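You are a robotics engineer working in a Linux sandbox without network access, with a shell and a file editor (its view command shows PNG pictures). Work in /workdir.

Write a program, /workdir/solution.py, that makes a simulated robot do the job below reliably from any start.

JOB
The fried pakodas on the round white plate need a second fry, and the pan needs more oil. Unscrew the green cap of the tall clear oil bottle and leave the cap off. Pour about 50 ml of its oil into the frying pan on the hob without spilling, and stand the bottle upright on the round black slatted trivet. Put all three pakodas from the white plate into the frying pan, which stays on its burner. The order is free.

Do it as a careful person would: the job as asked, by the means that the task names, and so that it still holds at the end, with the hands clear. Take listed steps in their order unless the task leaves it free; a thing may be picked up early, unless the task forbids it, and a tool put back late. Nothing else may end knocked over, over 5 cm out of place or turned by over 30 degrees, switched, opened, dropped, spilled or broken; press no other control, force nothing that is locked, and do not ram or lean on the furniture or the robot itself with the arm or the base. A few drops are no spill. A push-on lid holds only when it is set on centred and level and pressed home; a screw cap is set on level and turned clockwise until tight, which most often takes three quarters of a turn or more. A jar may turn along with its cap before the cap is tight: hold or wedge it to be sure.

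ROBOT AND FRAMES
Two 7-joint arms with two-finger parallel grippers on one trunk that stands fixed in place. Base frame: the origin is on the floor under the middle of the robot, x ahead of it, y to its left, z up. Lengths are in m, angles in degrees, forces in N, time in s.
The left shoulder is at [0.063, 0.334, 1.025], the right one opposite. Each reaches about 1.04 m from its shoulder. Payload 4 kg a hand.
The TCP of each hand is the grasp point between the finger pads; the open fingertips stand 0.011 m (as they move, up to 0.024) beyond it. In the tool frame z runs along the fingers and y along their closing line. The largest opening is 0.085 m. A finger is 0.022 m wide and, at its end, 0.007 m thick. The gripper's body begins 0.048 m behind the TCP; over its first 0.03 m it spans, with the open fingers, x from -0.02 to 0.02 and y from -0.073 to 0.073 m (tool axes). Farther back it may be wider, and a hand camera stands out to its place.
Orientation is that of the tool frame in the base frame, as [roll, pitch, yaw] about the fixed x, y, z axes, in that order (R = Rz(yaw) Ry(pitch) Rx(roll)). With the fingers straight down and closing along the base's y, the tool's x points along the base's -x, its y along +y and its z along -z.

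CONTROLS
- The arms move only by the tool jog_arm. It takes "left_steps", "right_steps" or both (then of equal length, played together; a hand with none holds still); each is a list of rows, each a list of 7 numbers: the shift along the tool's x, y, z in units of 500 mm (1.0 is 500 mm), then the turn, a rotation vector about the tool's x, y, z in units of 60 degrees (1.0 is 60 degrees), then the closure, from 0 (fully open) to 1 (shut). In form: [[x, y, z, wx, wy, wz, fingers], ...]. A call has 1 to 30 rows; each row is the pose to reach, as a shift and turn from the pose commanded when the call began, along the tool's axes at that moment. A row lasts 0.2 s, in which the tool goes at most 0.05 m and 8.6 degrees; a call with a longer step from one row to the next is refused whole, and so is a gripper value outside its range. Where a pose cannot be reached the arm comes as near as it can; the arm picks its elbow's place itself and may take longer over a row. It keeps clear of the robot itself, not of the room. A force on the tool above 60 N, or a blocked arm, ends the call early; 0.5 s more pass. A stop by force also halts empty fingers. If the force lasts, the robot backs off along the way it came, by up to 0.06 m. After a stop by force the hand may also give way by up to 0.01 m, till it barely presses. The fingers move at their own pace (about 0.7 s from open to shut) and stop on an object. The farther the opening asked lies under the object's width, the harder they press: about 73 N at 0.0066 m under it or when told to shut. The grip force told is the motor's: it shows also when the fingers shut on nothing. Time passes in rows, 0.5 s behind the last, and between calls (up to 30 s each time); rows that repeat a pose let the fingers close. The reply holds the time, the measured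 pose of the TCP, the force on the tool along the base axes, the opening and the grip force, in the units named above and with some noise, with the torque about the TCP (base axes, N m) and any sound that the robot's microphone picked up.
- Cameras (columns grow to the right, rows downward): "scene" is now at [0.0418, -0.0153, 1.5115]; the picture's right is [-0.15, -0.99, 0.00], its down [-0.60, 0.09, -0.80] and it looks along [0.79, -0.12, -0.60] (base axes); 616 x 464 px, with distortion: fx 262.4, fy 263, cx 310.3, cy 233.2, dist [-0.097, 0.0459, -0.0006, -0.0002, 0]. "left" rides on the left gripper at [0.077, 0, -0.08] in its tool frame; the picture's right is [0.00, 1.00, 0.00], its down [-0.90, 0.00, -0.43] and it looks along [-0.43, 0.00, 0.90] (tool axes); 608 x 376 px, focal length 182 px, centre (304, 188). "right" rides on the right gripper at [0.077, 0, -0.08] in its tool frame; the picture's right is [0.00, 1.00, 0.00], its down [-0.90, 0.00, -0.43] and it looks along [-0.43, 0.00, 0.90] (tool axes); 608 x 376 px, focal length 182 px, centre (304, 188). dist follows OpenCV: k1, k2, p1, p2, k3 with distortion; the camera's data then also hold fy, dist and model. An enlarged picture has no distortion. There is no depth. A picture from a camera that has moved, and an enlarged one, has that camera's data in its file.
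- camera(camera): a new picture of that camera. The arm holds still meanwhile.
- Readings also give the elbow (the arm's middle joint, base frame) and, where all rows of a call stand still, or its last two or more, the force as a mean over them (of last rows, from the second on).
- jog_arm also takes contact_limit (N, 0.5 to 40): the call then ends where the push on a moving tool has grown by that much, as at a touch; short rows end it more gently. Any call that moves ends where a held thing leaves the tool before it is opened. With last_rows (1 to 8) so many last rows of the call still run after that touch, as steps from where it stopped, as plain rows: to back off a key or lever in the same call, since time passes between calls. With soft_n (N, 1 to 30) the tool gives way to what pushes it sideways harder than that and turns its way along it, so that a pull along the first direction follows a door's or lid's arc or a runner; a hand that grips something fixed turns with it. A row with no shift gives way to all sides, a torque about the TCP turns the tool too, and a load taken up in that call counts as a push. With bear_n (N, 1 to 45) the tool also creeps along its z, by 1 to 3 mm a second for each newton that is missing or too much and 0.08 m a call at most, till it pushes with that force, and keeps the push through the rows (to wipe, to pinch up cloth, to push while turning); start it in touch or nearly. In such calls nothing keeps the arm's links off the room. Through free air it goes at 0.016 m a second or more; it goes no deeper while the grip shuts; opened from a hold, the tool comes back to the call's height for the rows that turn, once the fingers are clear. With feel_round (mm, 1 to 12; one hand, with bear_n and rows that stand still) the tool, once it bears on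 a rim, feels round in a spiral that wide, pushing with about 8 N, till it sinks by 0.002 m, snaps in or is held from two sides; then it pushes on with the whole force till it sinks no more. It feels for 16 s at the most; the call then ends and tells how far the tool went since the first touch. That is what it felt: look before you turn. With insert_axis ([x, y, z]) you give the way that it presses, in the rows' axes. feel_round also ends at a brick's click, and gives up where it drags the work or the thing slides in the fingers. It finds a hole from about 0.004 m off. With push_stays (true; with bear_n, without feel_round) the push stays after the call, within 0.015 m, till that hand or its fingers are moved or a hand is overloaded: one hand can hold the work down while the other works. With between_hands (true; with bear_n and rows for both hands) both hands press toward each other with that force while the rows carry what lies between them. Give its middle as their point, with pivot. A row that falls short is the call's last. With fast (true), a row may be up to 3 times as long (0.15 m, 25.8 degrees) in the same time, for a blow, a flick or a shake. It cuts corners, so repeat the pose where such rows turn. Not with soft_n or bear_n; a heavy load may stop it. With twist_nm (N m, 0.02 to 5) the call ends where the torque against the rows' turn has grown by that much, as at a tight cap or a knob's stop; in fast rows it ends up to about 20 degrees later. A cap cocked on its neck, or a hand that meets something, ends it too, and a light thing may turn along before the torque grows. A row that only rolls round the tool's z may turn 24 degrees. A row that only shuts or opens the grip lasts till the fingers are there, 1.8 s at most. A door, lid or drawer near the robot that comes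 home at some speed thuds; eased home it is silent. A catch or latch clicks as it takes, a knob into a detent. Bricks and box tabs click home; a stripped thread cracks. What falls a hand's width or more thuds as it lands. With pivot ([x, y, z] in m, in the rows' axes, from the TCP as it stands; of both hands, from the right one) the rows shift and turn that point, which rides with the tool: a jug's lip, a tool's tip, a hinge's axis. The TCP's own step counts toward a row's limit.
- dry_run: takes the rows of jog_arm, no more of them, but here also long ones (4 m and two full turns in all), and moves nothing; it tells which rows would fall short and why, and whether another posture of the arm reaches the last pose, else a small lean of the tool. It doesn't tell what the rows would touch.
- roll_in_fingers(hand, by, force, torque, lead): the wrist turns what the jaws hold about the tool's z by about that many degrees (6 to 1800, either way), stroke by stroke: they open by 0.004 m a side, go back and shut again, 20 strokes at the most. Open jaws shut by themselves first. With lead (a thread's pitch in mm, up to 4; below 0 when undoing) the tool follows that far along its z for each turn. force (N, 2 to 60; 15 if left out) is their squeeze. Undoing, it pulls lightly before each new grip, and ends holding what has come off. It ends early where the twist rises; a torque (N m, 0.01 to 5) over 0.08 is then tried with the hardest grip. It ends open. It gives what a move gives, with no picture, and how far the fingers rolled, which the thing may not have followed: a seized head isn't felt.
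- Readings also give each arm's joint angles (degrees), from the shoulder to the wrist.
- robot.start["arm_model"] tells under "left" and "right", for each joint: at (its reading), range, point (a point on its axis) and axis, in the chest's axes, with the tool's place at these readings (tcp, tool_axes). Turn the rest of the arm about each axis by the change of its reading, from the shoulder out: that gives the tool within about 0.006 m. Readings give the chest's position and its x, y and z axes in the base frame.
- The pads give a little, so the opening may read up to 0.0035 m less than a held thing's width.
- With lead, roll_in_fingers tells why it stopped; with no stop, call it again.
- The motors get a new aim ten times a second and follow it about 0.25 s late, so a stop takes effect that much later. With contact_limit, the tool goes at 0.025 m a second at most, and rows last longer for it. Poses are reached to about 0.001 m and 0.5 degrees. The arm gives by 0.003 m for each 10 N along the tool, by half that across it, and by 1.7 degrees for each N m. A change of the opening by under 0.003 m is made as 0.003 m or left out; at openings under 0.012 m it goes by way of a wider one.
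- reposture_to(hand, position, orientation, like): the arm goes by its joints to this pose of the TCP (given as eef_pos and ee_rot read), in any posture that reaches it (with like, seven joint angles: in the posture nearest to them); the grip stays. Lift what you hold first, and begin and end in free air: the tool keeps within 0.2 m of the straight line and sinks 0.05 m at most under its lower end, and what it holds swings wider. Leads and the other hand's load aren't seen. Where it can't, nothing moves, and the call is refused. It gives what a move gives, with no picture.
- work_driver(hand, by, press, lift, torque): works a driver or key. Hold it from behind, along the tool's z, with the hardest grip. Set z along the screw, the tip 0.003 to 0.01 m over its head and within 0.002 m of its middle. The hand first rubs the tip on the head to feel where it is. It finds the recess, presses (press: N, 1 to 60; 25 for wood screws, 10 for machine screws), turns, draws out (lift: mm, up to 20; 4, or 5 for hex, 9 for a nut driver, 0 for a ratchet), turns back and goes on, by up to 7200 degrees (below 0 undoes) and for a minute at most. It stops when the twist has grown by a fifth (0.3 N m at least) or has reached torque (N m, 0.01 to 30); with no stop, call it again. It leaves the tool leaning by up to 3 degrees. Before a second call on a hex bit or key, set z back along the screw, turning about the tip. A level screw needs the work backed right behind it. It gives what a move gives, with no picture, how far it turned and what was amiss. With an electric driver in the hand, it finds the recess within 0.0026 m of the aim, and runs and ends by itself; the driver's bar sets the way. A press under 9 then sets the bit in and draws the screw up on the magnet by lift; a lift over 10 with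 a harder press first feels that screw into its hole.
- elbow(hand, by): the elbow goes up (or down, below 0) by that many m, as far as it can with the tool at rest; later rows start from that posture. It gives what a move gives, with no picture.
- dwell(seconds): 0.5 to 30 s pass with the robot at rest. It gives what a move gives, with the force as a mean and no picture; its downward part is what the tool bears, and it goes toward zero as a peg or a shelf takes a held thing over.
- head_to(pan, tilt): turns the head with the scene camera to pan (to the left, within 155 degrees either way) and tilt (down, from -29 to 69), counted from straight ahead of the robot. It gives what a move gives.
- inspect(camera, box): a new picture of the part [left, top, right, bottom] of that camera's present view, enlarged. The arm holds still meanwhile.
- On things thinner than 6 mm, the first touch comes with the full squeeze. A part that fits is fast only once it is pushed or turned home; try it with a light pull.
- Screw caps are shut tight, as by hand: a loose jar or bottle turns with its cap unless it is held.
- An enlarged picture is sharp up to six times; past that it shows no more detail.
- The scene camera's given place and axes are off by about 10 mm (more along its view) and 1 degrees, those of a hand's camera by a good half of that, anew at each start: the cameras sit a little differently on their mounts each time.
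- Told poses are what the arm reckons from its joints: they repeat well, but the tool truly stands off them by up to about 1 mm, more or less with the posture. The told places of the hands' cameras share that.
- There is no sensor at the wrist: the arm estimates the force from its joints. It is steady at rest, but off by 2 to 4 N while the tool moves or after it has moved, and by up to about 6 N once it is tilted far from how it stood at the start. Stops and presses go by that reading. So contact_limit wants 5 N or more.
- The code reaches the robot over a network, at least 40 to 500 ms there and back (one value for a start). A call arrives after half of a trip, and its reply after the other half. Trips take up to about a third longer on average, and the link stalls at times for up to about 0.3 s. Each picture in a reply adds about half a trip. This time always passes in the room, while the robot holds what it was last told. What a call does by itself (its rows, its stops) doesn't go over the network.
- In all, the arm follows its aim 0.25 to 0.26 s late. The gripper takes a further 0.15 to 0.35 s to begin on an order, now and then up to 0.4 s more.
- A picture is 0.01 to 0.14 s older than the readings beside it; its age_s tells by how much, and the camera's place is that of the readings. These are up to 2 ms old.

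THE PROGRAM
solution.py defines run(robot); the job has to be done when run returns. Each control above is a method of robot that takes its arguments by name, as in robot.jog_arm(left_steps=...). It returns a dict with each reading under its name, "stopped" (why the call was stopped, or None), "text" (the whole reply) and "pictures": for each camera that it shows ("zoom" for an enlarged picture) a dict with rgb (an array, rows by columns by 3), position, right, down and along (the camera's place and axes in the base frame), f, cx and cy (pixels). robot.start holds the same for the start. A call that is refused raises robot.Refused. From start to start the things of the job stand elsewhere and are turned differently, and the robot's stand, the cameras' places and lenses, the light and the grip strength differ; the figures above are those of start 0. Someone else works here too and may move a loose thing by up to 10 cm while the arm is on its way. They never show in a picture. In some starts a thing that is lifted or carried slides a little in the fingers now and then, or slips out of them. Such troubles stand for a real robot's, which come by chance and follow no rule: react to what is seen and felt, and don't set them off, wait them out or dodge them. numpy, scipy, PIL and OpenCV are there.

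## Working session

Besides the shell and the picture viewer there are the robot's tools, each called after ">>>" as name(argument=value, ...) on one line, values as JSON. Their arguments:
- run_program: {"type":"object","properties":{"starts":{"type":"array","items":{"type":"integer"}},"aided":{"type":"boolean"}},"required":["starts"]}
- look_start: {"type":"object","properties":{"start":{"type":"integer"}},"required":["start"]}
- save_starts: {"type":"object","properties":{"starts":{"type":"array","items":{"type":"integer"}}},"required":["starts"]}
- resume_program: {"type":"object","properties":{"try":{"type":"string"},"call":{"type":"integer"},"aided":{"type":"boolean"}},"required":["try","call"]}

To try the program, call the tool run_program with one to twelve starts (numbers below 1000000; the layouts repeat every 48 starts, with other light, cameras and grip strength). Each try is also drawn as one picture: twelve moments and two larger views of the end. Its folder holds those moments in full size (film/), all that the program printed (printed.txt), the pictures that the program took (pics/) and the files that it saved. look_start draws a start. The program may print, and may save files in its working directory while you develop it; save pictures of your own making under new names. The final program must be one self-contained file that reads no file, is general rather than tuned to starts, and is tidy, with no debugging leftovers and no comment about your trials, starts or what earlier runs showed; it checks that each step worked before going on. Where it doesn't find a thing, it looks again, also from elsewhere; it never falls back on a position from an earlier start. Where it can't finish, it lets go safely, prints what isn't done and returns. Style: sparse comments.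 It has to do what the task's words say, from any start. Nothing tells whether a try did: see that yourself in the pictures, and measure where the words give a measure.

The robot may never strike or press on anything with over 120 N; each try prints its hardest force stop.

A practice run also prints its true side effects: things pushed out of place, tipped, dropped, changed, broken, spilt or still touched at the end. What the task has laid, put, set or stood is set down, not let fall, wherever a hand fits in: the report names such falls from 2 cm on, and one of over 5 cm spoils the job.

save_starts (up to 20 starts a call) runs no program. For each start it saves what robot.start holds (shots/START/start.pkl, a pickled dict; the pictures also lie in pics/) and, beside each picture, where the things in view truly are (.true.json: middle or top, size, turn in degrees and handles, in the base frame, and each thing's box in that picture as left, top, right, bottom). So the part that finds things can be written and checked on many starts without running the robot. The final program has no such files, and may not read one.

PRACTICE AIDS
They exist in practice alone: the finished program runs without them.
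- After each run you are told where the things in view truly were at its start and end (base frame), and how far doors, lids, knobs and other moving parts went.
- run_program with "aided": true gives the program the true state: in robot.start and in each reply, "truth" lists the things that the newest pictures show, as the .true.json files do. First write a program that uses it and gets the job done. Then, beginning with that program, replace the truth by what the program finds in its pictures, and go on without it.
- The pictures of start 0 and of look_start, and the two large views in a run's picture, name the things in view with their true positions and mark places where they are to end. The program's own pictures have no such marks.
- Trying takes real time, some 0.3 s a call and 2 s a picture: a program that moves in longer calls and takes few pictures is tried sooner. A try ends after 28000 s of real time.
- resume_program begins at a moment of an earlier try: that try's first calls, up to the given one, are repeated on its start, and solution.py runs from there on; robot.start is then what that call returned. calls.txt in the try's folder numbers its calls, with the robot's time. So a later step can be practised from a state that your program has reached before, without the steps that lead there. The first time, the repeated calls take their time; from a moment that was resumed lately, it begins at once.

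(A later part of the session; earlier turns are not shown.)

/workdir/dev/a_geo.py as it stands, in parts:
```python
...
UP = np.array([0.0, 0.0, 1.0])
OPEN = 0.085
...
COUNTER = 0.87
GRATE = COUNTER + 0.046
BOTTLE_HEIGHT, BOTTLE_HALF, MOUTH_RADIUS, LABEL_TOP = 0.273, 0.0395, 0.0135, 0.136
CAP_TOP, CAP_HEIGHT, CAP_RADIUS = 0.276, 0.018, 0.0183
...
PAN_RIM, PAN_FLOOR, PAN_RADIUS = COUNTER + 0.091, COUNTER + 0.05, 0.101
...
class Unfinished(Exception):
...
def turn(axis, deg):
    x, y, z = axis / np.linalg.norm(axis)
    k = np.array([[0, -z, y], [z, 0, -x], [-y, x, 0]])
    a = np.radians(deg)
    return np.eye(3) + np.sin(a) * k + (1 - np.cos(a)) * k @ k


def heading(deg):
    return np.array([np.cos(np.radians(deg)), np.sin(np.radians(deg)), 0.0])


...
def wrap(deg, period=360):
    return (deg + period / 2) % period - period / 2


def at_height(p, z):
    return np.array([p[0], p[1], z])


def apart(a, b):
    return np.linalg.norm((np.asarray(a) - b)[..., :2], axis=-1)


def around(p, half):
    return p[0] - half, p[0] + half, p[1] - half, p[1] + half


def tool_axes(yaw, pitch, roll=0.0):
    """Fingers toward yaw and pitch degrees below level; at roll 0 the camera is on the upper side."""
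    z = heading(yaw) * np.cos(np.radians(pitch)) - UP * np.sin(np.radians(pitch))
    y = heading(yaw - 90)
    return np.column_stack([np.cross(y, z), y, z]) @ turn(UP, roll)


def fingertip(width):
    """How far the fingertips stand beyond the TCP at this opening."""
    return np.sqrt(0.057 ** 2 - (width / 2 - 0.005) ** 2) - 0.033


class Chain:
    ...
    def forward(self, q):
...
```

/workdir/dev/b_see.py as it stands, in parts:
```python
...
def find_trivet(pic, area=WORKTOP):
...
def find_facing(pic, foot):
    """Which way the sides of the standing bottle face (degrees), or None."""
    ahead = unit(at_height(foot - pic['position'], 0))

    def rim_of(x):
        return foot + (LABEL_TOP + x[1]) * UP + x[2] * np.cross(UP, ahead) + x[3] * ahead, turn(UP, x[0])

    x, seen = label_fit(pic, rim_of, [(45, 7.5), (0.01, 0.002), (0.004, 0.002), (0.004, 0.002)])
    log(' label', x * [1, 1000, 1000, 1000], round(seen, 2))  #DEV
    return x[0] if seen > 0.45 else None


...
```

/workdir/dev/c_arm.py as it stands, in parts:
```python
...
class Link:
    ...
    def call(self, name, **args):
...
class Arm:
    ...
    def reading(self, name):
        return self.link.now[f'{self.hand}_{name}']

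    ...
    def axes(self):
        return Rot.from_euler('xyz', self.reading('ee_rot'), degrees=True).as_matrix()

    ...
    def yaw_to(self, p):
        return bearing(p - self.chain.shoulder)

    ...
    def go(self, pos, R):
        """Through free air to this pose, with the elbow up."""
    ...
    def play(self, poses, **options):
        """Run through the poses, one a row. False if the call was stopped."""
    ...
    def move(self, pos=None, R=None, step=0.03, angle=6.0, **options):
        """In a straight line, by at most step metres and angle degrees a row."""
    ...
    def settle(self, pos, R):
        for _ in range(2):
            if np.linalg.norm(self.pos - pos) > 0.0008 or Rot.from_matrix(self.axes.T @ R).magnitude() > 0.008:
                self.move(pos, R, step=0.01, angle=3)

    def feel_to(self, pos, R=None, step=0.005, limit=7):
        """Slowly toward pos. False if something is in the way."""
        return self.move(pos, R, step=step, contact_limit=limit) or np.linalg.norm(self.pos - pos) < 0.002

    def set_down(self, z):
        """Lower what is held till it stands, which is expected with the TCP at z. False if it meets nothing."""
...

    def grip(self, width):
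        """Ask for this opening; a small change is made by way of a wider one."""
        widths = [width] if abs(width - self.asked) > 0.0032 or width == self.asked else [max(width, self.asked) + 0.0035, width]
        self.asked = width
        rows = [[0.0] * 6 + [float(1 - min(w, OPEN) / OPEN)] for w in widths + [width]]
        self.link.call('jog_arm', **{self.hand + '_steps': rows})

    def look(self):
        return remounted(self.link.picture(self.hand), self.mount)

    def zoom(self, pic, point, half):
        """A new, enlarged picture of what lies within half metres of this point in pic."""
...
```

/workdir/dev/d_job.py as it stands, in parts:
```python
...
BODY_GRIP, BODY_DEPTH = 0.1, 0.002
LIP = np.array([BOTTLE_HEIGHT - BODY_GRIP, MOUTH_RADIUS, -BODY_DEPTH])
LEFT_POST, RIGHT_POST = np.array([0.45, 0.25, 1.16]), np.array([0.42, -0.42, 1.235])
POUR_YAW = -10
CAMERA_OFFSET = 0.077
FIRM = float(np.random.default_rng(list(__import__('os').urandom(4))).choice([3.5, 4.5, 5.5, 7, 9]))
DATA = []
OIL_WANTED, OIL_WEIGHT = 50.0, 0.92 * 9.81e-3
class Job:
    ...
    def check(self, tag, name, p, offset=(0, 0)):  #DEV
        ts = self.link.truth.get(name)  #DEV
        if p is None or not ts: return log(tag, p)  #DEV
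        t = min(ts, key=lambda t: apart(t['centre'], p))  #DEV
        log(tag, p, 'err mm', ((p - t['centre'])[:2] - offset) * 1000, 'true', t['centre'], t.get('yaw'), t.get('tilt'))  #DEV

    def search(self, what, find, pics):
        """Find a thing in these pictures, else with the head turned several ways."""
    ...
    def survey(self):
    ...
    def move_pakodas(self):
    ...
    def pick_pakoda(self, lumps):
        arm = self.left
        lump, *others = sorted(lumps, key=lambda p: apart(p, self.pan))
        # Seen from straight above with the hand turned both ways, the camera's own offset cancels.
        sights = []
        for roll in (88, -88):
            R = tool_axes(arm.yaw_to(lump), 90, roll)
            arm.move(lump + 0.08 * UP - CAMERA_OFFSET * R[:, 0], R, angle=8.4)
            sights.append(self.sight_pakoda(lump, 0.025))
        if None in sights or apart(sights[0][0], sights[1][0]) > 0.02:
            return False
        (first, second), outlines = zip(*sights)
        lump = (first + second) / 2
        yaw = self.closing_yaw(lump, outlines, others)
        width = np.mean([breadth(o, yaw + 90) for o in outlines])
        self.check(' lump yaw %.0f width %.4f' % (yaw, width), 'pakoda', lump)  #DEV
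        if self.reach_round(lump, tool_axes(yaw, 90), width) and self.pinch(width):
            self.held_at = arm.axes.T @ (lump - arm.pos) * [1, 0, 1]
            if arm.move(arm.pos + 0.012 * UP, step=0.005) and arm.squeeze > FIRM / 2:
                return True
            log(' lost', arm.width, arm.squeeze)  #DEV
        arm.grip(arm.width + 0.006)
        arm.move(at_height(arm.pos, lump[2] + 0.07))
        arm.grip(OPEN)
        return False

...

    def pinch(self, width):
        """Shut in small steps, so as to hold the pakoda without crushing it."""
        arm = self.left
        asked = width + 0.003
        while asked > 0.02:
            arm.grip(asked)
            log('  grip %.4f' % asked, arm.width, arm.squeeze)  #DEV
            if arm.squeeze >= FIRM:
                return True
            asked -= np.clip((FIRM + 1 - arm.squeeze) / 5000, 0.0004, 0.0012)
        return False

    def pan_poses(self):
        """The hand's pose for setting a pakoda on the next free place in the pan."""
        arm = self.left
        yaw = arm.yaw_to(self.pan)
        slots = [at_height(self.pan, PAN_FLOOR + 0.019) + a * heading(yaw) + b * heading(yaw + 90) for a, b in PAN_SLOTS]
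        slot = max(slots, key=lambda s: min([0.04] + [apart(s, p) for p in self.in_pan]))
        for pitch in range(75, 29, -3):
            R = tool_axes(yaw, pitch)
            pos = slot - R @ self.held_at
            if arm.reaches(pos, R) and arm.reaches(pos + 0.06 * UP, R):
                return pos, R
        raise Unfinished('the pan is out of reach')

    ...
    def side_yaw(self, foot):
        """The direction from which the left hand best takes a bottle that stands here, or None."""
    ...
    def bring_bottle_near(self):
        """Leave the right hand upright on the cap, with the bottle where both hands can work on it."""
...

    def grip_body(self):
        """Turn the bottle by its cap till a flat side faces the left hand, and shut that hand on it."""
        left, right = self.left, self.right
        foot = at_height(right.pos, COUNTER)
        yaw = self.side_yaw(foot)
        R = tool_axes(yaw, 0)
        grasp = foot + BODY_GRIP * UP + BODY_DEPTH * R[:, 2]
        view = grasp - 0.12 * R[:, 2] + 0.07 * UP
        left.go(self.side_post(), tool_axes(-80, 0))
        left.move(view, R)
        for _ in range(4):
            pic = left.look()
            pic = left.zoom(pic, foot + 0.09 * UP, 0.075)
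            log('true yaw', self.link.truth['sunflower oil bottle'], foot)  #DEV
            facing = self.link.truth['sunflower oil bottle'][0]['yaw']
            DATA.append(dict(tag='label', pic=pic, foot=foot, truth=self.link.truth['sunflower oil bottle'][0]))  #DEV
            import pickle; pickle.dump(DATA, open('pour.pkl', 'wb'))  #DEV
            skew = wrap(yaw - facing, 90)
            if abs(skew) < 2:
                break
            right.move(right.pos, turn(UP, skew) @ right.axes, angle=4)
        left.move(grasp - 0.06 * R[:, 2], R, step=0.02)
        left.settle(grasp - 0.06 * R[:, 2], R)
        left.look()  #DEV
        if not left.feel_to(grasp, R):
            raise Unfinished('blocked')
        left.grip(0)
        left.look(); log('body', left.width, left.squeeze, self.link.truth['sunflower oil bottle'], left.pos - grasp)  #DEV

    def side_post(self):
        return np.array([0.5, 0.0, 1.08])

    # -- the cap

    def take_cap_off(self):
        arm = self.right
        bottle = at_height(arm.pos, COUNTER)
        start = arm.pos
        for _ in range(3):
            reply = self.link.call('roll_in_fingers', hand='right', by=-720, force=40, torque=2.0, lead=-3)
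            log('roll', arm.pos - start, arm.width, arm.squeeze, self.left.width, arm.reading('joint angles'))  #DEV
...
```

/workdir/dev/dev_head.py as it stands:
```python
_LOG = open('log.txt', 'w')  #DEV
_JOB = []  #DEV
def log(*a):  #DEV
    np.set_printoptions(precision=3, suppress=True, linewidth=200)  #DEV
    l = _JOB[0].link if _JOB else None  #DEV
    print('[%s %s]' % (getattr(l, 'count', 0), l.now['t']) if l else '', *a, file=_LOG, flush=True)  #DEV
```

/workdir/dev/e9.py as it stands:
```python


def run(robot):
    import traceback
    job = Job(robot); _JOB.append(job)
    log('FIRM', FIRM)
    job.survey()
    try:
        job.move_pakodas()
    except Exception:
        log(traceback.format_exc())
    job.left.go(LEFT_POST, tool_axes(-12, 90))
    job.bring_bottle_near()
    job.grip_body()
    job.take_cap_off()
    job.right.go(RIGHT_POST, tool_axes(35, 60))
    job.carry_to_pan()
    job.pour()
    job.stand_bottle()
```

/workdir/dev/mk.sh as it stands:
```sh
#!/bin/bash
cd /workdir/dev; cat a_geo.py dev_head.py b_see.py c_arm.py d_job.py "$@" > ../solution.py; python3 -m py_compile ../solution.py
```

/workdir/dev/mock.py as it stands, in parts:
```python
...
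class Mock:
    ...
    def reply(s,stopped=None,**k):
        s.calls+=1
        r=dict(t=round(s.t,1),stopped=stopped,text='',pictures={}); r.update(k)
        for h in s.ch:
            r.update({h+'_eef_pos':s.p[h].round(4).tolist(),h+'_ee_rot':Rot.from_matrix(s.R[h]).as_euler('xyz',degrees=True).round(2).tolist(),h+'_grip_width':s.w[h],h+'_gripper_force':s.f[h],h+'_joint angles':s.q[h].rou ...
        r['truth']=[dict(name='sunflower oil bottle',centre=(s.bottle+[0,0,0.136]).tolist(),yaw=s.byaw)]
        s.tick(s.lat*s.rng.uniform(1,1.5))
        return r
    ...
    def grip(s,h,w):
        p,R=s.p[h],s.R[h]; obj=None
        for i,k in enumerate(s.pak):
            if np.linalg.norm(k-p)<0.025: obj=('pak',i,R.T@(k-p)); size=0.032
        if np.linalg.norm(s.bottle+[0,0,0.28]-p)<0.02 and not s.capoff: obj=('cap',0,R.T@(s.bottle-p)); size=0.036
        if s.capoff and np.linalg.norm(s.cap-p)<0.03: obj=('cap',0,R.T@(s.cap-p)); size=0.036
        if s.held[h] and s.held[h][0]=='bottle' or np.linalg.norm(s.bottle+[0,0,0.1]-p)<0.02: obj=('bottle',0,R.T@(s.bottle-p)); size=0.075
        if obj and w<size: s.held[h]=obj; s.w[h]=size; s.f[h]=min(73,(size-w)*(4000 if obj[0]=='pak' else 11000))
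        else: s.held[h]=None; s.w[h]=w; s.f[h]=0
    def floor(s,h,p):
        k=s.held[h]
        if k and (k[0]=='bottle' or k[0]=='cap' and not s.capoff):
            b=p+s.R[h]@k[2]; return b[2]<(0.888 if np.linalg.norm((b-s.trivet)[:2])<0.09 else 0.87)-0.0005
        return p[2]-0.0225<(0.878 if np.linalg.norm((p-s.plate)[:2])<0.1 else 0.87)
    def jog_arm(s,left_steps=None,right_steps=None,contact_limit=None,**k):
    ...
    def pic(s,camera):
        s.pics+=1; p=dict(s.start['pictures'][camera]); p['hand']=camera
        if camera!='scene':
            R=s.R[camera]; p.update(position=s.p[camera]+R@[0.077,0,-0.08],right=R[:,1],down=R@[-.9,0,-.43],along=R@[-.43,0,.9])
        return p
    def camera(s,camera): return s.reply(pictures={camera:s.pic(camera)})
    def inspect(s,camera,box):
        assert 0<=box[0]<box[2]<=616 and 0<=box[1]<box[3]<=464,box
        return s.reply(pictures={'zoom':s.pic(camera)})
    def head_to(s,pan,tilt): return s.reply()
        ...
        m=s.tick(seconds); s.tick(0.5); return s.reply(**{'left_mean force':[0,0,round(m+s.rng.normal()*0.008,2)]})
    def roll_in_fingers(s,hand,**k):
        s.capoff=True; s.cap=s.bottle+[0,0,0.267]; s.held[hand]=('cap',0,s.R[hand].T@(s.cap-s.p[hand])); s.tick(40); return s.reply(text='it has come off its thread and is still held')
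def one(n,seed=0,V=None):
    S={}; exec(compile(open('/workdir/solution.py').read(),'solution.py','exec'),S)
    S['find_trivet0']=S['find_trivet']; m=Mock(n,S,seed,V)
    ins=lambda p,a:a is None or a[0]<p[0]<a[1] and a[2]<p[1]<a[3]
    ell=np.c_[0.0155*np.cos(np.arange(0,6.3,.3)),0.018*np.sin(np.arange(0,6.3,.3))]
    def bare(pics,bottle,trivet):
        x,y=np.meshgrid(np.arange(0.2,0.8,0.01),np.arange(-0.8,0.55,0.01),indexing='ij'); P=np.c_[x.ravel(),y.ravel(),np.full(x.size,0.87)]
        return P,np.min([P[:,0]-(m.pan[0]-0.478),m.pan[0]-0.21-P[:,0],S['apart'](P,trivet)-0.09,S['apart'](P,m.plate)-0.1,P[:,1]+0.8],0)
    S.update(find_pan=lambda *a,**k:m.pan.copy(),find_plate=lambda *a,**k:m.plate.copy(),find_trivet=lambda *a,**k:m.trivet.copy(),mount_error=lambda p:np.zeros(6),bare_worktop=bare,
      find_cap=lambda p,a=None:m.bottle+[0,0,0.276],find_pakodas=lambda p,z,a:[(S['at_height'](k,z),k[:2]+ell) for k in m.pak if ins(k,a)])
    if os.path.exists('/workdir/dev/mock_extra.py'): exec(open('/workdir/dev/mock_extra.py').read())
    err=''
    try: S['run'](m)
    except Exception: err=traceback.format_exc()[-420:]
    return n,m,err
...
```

```bash
cd /workdir/dev; cp d_job.py old/d_job_017.py; cp c_arm.py old/c_arm_017.py; python3 - <<'E'
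import re
s=open('c_arm.py').read()
a=s.index('    def grip(self, width):'); b=s.index('    def look(self):')
s=s[:a]+'''    def grip(self, width):
        self.asked = min(width, OPEN)
        self.link.call('jog_arm', **{self.hand + '_steps': [[0.0] * 6 + [float(1 - self.asked / OPEN)]] * 2})

    def unwind(self):
        """Roll the wrist back to the middle of its range."""
        sense = np.sign(self.chain.axis[6] @ self.chain.axes[:, 2])
        self.move(self.pos, self.axes @ turn(UP, -sense * np.clip(self.reading('joint angles')[6], -170, 170)), angle=8.4)

'''+s[b:]
open('c_arm.py','w').write(s)

s=open('b_see.py').read()
s=s.replace("[(45, 7.5), (0.01, 0.002), (0.004, 0.002), (0.004, 0.002)]","[(45, 7.5), (0.008, 0.002), (0.005, 0.0025), (0.006, 0.003)]")
open('b_see.py','w').write(s)

s=open('d_job.py').read()
s=re.sub(r"FIRM = float.*\n","PINCH, BODY_SQUEEZE = 3.0, 34.0\n",s)
s=s.replace("arm.squeeze > FIRM / 2","arm.squeeze > PINCH / 3")
a=s.index('    def pinch(self, width):'); b=s.index('    def pan_poses(self):')
s=s[:a]+'''    def pinch(self, width):
        """Shut a little farther each time, so as to hold the pakoda without crushing it."""
        arm = self.left
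        asked = width - 0.001
        while asked > 0.02:
            arm.grip(asked)
            log('  grip %.4f' % asked, arm.width, arm.squeeze)  #DEV
            if arm.squeeze >= PINCH:
                for _ in range(3):  #DEV
                    arm.grip(asked + 0.009); arm.grip(asked); log('  grip %.4f' % asked, arm.width, arm.squeeze)  #DEV
                return True
            step = 0.0018 if arm.squeeze < 0.8 else 0.001
            # The gripper is only exact over long strokes.
            arm.grip(asked + 0.009)
            asked -= step
        return False

'''+s[b:]
a=s.index('    def grip_body(self):')
s=s[:a]+'''    def grip_body(self):
        """Turn the bottle by its cap till a flat side faces the left hand, and shut that hand on it."""
        left, right = self.left, self.right
        foot = at_height(right.pos, COUNTER)
        yaw = self.side_yaw(foot)
        R = tool_axes(yaw, 0)
        grasp = foot + BODY_GRIP * UP + BODY_DEPTH * R[:, 2]
        left.go(SIDE_POST, tool_axes(-80, 0))
        left.move(grasp - 0.12 * R[:, 2] + 0.07 * UP, R)
        for _ in range(5):
            facing = find_facing(left.zoom(left.look(), foot + 0.09 * UP, 0.075), foot)
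            log('facing', facing, self.link.truth.get('sunflower oil bottle'), foot)  #DEV
            skew = 20 if facing is None else wrap(yaw - facing, 90)
            if abs(skew) < 2.5:
                break
            right.move(right.pos, turn(UP, skew) @ right.axes, angle=4)
        else:
            raise Unfinished('the bottle could not be turned square to the left hand')
        left.move(grasp - 0.06 * R[:, 2], R, step=0.02)
        left.settle(grasp - 0.06 * R[:, 2], R)
        if not left.feel_to(grasp, R):
            raise Unfinished('the left hand does not fit round the bottle')
        for asked in (0.076, 0.075, 0.074, 0.073):
            left.grip(OPEN)
            left.grip(asked)
            log('body', asked, left.width, left.squeeze)  #DEV
            if left.squeeze > BODY_SQUEEZE:
                break
        self.in_hand('gripped')  #DEV

    def in_hand(self, tag):  #DEV
        arm = self.left; pic = arm.look(); t = (self.link.truth.get('sunflower oil bottle') or [None])[0]  #DEV
        DATA.append(dict(tag='hand', when=tag, pic=pic, pos=arm.pos, R=arm.axes, truth=t))  #DEV
        log('in hand', tag, arm.width, arm.squeeze, t and (arm.axes.T @ (t['centre'] - arm.pos) * 1000, t['tilt'], t['yaw']))  #DEV

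    # -- the cap

    def take_cap_off(self):
        arm = self.right
        start = arm.pos
        for _ in range(3):
            reply = self.link.call('roll_in_fingers', hand='right', by=-720, force=40, torque=2.0, lead=-3)
            log('roll', arm.pos - start, arm.width, arm.squeeze, self.left.width, self.left.squeeze, arm.reading('joint angles'))  #DEV
            if 'come off' in reply['text']:
                break
        arm.asked = 0
        if not arm.feel_to(start + 0.04 * UP, limit=12) or abs(arm.width - 2 * CAP_RADIUS) > 0.005:
            raise Unfinished('the cap did not come off')
        self.in_hand('opened')  #DEV
        self.cap_place = at_height(start, COUNTER + fingertip(2 * CAP_RADIUS))
        arm.unwind()
        aside = arm.pos + 0.19 * heading(-100)
        arm.move(aside, tool_axes(arm.yaw_to(aside), 70))

    def put_cap_down(self):
        """On the place where the bottle stood."""
        arm, down = self.right, self.cap_place
        R = tool_axes(arm.yaw_to(down), 90)
        arm.move(down + 0.2 * UP, R)
        arm.move(down + 0.015 * UP, R)
        if np.linalg.norm(arm.pos - down) > 0.025 or not arm.set_down(down[2]):
            raise Unfinished('the cap could not be put down')
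        arm.look(); log('cap down', arm.pos - down, arm.width, self.link.truth.get('lid'))  #DEV
        arm.grip(0.06)
        arm.move(down + 0.2 * UP, R)
        arm.asked = OPEN
        arm.move(RIGHT_POST, tool_axes(35, 60))

    # -- pouring

    def pour_pose(self, tilt):
        """The left hand's pose with the bottle's lip over the pan, as low as is safe at this tilt."""
        R = tool_axes(POUR_YAW, 0, tilt)
        along = np.linspace(0, BOTTLE_HEIGHT, 28)
        side = np.c_[along - BODY_GRIP, np.interp(along, [0.19, 0.245], [BOTTLE_HALF, CAP_RADIUS]), 0 * along]
        hand = [[x, y, z] for x in (-0.015, 0.015) for y, z in ((0.05, 0.01), (0.075, -0.04))]
        rim = (np.vstack([side, hand]) - LIP) @ R.T
        target = self.pan + 0.012 * heading(POUR_YAW + 90)
        floor = np.interp(apart(target + rim, self.pan), [PAN_RADIUS + 0.02, PAN_RADIUS + 0.06], [PAN_RIM, GRATE])
        return at_height(target, (floor - rim[:, 2]).max() + np.interp(tilt, [0, 60], [0.055, 0.025])) - R @ LIP, R

    def tilt_to(self, start, end, rate=4.0):
        n = int(np.ceil(abs(end - start) / rate))
        return self.left.play([self.pour_pose(a) for a in np.linspace(start, end, n + 1)[1:]])

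    def carry_to_pan(self):
        arm = self.left
        pos, R = self.pour_pose(0)
        arm.move(arm.pos + 0.02 * UP, step=0.006)
        arm.move(at_height(arm.pos, pos[2]), step=0.015)
        arm.move(pos, R, step=0.02, angle=3)
        self.in_hand('at pan')  #DEV

    def weigh(self):
        """The time and the upward force on the resting left hand, in ml of oil."""
        reply = self.link.call('dwell', seconds=0.8)
        return reply['t'] - 0.9, reply['left_mean force'][2] / OIL_WEIGHT

    def pour(self):
        arm = self.left
        def shot(tag):
            n = self.link.call('inspect', camera='left', box=[205, 90, 448, 240])
            DATA.append(dict(tag=tag, t=self.link.now['t'], pic=n['pictures']['zoom'], pos=arm.pos, R=arm.axes, mount=arm.mount, truth=self.link.truth.get('sunflower oil bottle'), width=arm.width, tilt=tilt))
        def weigh():
            s = self.weigh()
            DATA.append(dict(tag='w', t=s[0], ml=s[1], R=arm.axes, moment=arm.reading('moment')))
            return s
        def step(tilt):
            t0 = self.link.now['t']
            arm.play([self.pour_pose(tilt)])
            DATA.append(dict(tag='step', t0=t0, t=self.link.now['t'], tilt=tilt))
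        tilt = 72
        self.tilt_to(0, tilt)
        shot('dry'); self.in_hand('tilted')
        tilts = [tilt]
        total = 0
        while tilt < 110:
            tilt += 4.0 if tilt < 79 else 1.5
            tilts.append(tilt)
            step(tilt)
            shot('dry')
            samples = [weigh(), weigh()]
            rate = lambda: (samples[-1][1] - samples[max(-3, -len(samples))][1]) / (samples[-1][0] - samples[max(-3, -len(samples))][0])
            got = lambda: samples[-1][1] - samples[0][1]
            while rate() > (1.0 if len(samples) < 3 else 2.2) and total + got() + 3.4 * rate() < OIL_WANTED:
                shot('wet')
                samples.append(weigh())
            wet = len(samples) > 2 and got() > 3 or total > 0
            if wet:
                total += got() + 1.2 * max(0, (samples[1][1] - samples[0][1]) / (samples[1][0] - samples[0][0]))
            shot('dry')
            log('tilt %.1f %.2f total %.1f' % (tilt, np.degrees(np.arccos(arm.axes[2, 0])), total), np.round(np.array(samples) - samples[0], 1).tolist())
            if total + 2.2 * rate() >= OIL_WANTED - 4:
                break
        back = tilts[-5]
        self.tilt_to(tilt, back - 4, 6); tilt = back; step(tilt); shot('after')
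        self.right.zoom(self.right.look(), self.pan + 0.06 * UP, 0.16); shot('after'); self.in_hand('poured')
        self.tilt_to(back, 0, 6)
        self.in_hand('upright')

    # -- the trivet

    def stand_bottle(self):
        arm, eye = self.left, self.right
        self.trivet = self.search('trivet', find_trivet, [eye.look()])
        self.check('trivet', 'trivet', self.trivet)  #DEV
        yaw = self.side_yaw(self.trivet)
        if yaw is None:
            raise Unfinished('the trivet is out of reach')
        R = tool_axes(yaw, 0)
        down = self.trivet + BODY_GRIP * UP + BODY_DEPTH * R[:, 2]
        arm.move(at_height(down, arm.pos[2]), R, step=0.02, angle=3)
        arm.move(down + 0.03 * UP, R, step=0.015)
        arm.settle(down + 0.03 * UP, R)
        self.in_hand('hover')  #DEV
        self.check('hover trivet', 'trivet', find_trivet(eye.zoom(eye.look(), self.trivet, 0.17), around(self.trivet, 0.22)))  #DEV
        if not arm.set_down(down[2]):
            raise Unfinished('the bottle found no footing on the trivet')
        log('stood', arm.pos - down); self.in_hand('stood')  #DEV
        arm.grip(OPEN)
        arm.move(arm.pos - 0.07 * R[:, 2], step=0.006)
        arm.move(down - 0.15 * R[:, 2] + 0.04 * UP, R)
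        DATA.append(dict(tag='end', pic=arm.look(), eye=eye.look(), trivet=self.trivet, truth=self.link.truth.get('sunflower oil bottle'))); log('end', self.link.truth.get('sunflower oil bottle'), self.trivet)  #DEV
'''
s=s.replace("POUR_YAW = -10\n","SIDE_POST = np.array([0.5, 0.0, 1.08])\nPOUR_YAW = -10\n")
open('d_job.py','w').write(s)
open('e9.py','w').write('''

def run(robot):
    import traceback, pickle
    job = Job(robot); _JOB.append(job)
    job.survey()
    try:
        job.move_pakodas()
    except Exception:
        log(traceback.format_exc())
    try:
        job.left.go(LEFT_POST, tool_axes(-12, 90))
        job.bring_bottle_near()
        job.grip_body()
        job.take_cap_off()
        job.carry_to_pan()
        job.put_cap_down()
        job.pour()
        job.stand_bottle()
    except Exception:
        log(traceback.format_exc())
        if not hasattr(robot, 'S'): print('FAILED')
        else: raise
    if not hasattr(robot, 'S'): pickle.dump(DATA, open('pour.pkl', 'wb'))
''')
s=open('mock.py').read()
s=s.replace("s.capoff=True;","s.capoff=True; s.follow2(hand);")
s=s.replace("    def roll_in_fingers(","    def follow2(s,h):\n        q=s.q[h].copy(); q[6]=s.rng.uniform(150,175); s.R[h]=s.ch[h].forward(q)[1]; s.q[h]=q\n    def roll_in_fingers(")
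s=s.replace("def camera(s,camera): return s.reply(pictures={camera:s.pic(camera)})","def camera(s,camera): return {k:v for k,v in s.reply(pictures={camera:s.pic(camera)}).items() if k in ('pictures','truth')}")
s=s.replace("return s.reply(pictures={'zoom':s.pic(camera)})","return {k:v for k,v in s.reply(pictures={'zoom':s.pic(camera)}).items() if k in ('pictures','truth')}")
s=s.replace("yaw=s.byaw)]","yaw=s.byaw,tilt=0)]")
s=s.replace("bare_worktop=bare,","bare_worktop=bare,find_facing=lambda *a:m.byaw,")
s=s.replace("size=0.075","size=0.0785").replace("size=0.032","size=0.029")
s=s.replace("s.cap=s.bottle+[0,0,0.267];","s.cap=s.bottle+[0,0,0.267];")
s=s.replace("return p[2]-0.0225<","return p[2]-0.0225<")
open('mock.py','w').write(s)
E
./mk.sh e9.py; time python3 mock.py 2>&1 | cut -c1-330
```

```text
{60: 1161.0, 63: 1149.0, 66: 1130.0, 69: 1104.0, 72: 1066.0, 75: 1011.0, 78: 926.0, 81: 796.0, 84: 653.0, 87: 510.0, 90: 369.0, 93: 229.0, 96: 104.0, 99: 39.0}
0 t 455 after pour 48 calls 257 pics 95 V0 344 poured 91.4 inpan 3 off 0.001  
1 t 416 after pour 43 calls 239 pics 88 V0 583 poured 42.8 inpan 3 off 0.001  
2 t 432 after pour 43 calls 286 pics 108 V0 354 poured 97.7 inpan 3 off 0.000  
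3 t 368 after pour 28 calls 250 pics 92 V0 333 poured 37.6 inpan 3 off 0.001  
4 t 486 after pour 52 calls 246 pics 90 V0 429 poured 63.6 inpan 3 off 0.001  
5 t 494 after pour 46 calls 263 pics 98 V0 533 poured 78.2 inpan 3 off 0.001  
6 t 469 after pour 40 calls 273 pics 101 V0 370 poured 47.3 inpan 3 off 0.000  
7 t 428 after pour 45 calls 235 pics 86 V0 564 poured 64.2 inpan 3 off 0.001  
8 t 391 after pour 37 calls 237 pics 87 V0 596 poured 51.9 inpan 3 off 0.001  
9 t 496 after pour 56 calls 260 pics 97 V0 350 poured 57.0 inpan 3 off 0.001  
10 t 499 after pour 52 calls 255 pics 94 V0 323 poured 75.3 inpan 3 off 0.001  
11 t 397 after pour 57 calls 281 pics 105 V0 425 poured 366.7 inpan 3 off 0.001  
12 t 406 after pour 36 calls 256 pics 95 V0 581 poured 44.1 inpan 3 off 0.000  
13 t 502 after pour 55 calls 261 pics 97 V0 549 poured 88.8 inpan 3 off 0.000  
14 t 475 after pour 48 calls 250 pics 92 V0 376 poured 69.8 inpan 3 off 0.001  
15 t 443 after pour 42 calls 240 pics 88 V0 536 poured 85.3 inpan 3 off 0.001  
16 t 440 after pour 42 calls 252 pics 93 V0 401 poured 52.3 inpan 3 off 0.001  
17 t 478 after pour 50 calls 254 pics 93 V0 306 poured 63.8 inpan 3 off 0.001  
18 t 439 after pour 41 calls 266 pics 99 V0 501 poured 47.1 inpan 3 off 0.000  
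19 t 439 after pour 47 calls 264 pics 99 V0 574 poured 56.7 inpan 3 off 0.000  
20 t 402 after pour 44 calls 258 pics 96 V0 411 poured 79.3 inpan 3 off 0.001 [('take_cap_off/feel_to/move', 'right', [0.48, -0.26, 1.15], [6, 15, -5, 68, 1, 96, 175], np.float64(0.0))] 
21 t 467 after pour 54 calls 249 pics 92 V0 462 poured 92.1 inpan 3 off 0.001  
22 t 444 after pour 40 calls 280 pics 105 V0 320 poured 65.3 inpan 3 off 0.001  
23 t 457 after pour 48 calls 251 pics 93 V0 475 poured 78.1 inpan 3 off 0.001  
24 t 403 after pour 37 calls 251 pics 92 V0 392 poured 61.2 inpan 3 off 0.001  
25 t 417 after pour 38 calls 287 pics 108 V0 250 poured 62.1 inpan 3 off 0.000  
26 t 472 after pour 50 calls 288 pics 109 V0 332 poured 70.0 inpan 3 off 0.001  
27 t 488 after pour 45 calls 271 pics 101 V0 360 poured 53.4 inpan 3 off 0.000  
28 t 474 after pour 61 calls 246 pics 91 V0 560 poured 99.0 inpan 3 off 0.001  
29 t 366 after pour 41 calls 257 pics 96 V0 427 poured 55.1 inpan 3 off 0.001  
30 t 448 after pour 65 calls 307 pics 116 V0 400 poured 333.1 inpan 3 off 0.000  
31 t 502 after pour 56 calls 264 pics 98 V0 274 poured 101.6 inpan 3 off 0.001  
32 t 375 after pour 34 calls 246 pics 90 V0 450 poured 57.4 inpan 3 off 0.001  
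33 t 425 after pour 45 calls 254 pics 94 V0 449 poured 71.4 inpan 3 off 0.001  
34 t 352 after pour 35 calls 245 pics 91 V0 555 poured 43.2 inpan 3 off 0.001  
35 t 431 after pour 38 calls 270 pics 101 V0 410 poured 39.7 inpan 3 off 0.000  
36 t 416 after pour 41 calls 280 pics 105 V0 389 poured 76.2 inpan 3 off 0.001  
37 t 463 after pour 59 calls 254 pics 94 V0 482 poured 72.7 inpan 3 off 0.001  
38 t 475 after pour 54 calls 290 pics 110 V0 337 poured 76.6 inpan 3 off 0.000  
39 t 423 after pour 43 calls 245 pics 90 V0 439 poured 55.1 inpan 3 off 0.001  
40 t 457 after pour 48 calls 246 pics 91 V0 493 poured 54.3 inpan 3 off 0.001  
41 t 482 after pour 53 calls 242 pics 89 V0 519 poured 57.4 inpan 3 off 0.000  
42 t 474 after pour 49 calls 254 pics 94 V0 404 poured 75.8 inpan 3 off 0.001  
43 t 467 after pour 47 calls 267 pics 100 V0 265 poured 58.3 inpan 3 off 0.001  
44 t 382 after pour 41 calls 261 pics 97 V0 340 poured 46.3 inpan 3 off 0.001  
45 t 461 after pour 42 calls 266 pics 99 V0 435 poured 58.0 inpan 3 off 0.000  
46 t 504 after pour 56 calls 264 pics 98 V0 277 poured 87.8 inpan 3 off 0.001  
47 t 455 after pour 50 calls 246 pics 91 V0 514 poured 62.7 inpan 3 off 0.001  
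real	0m22.581s
user	0m43.598s
sys	0m0.371s
```

```bash
cd /workdir/dev; sed -i 's/while tilt < 110:/while tilt < 94.5:/' d_job.py; ./mk.sh e9.py
```

```text
(no output)
```

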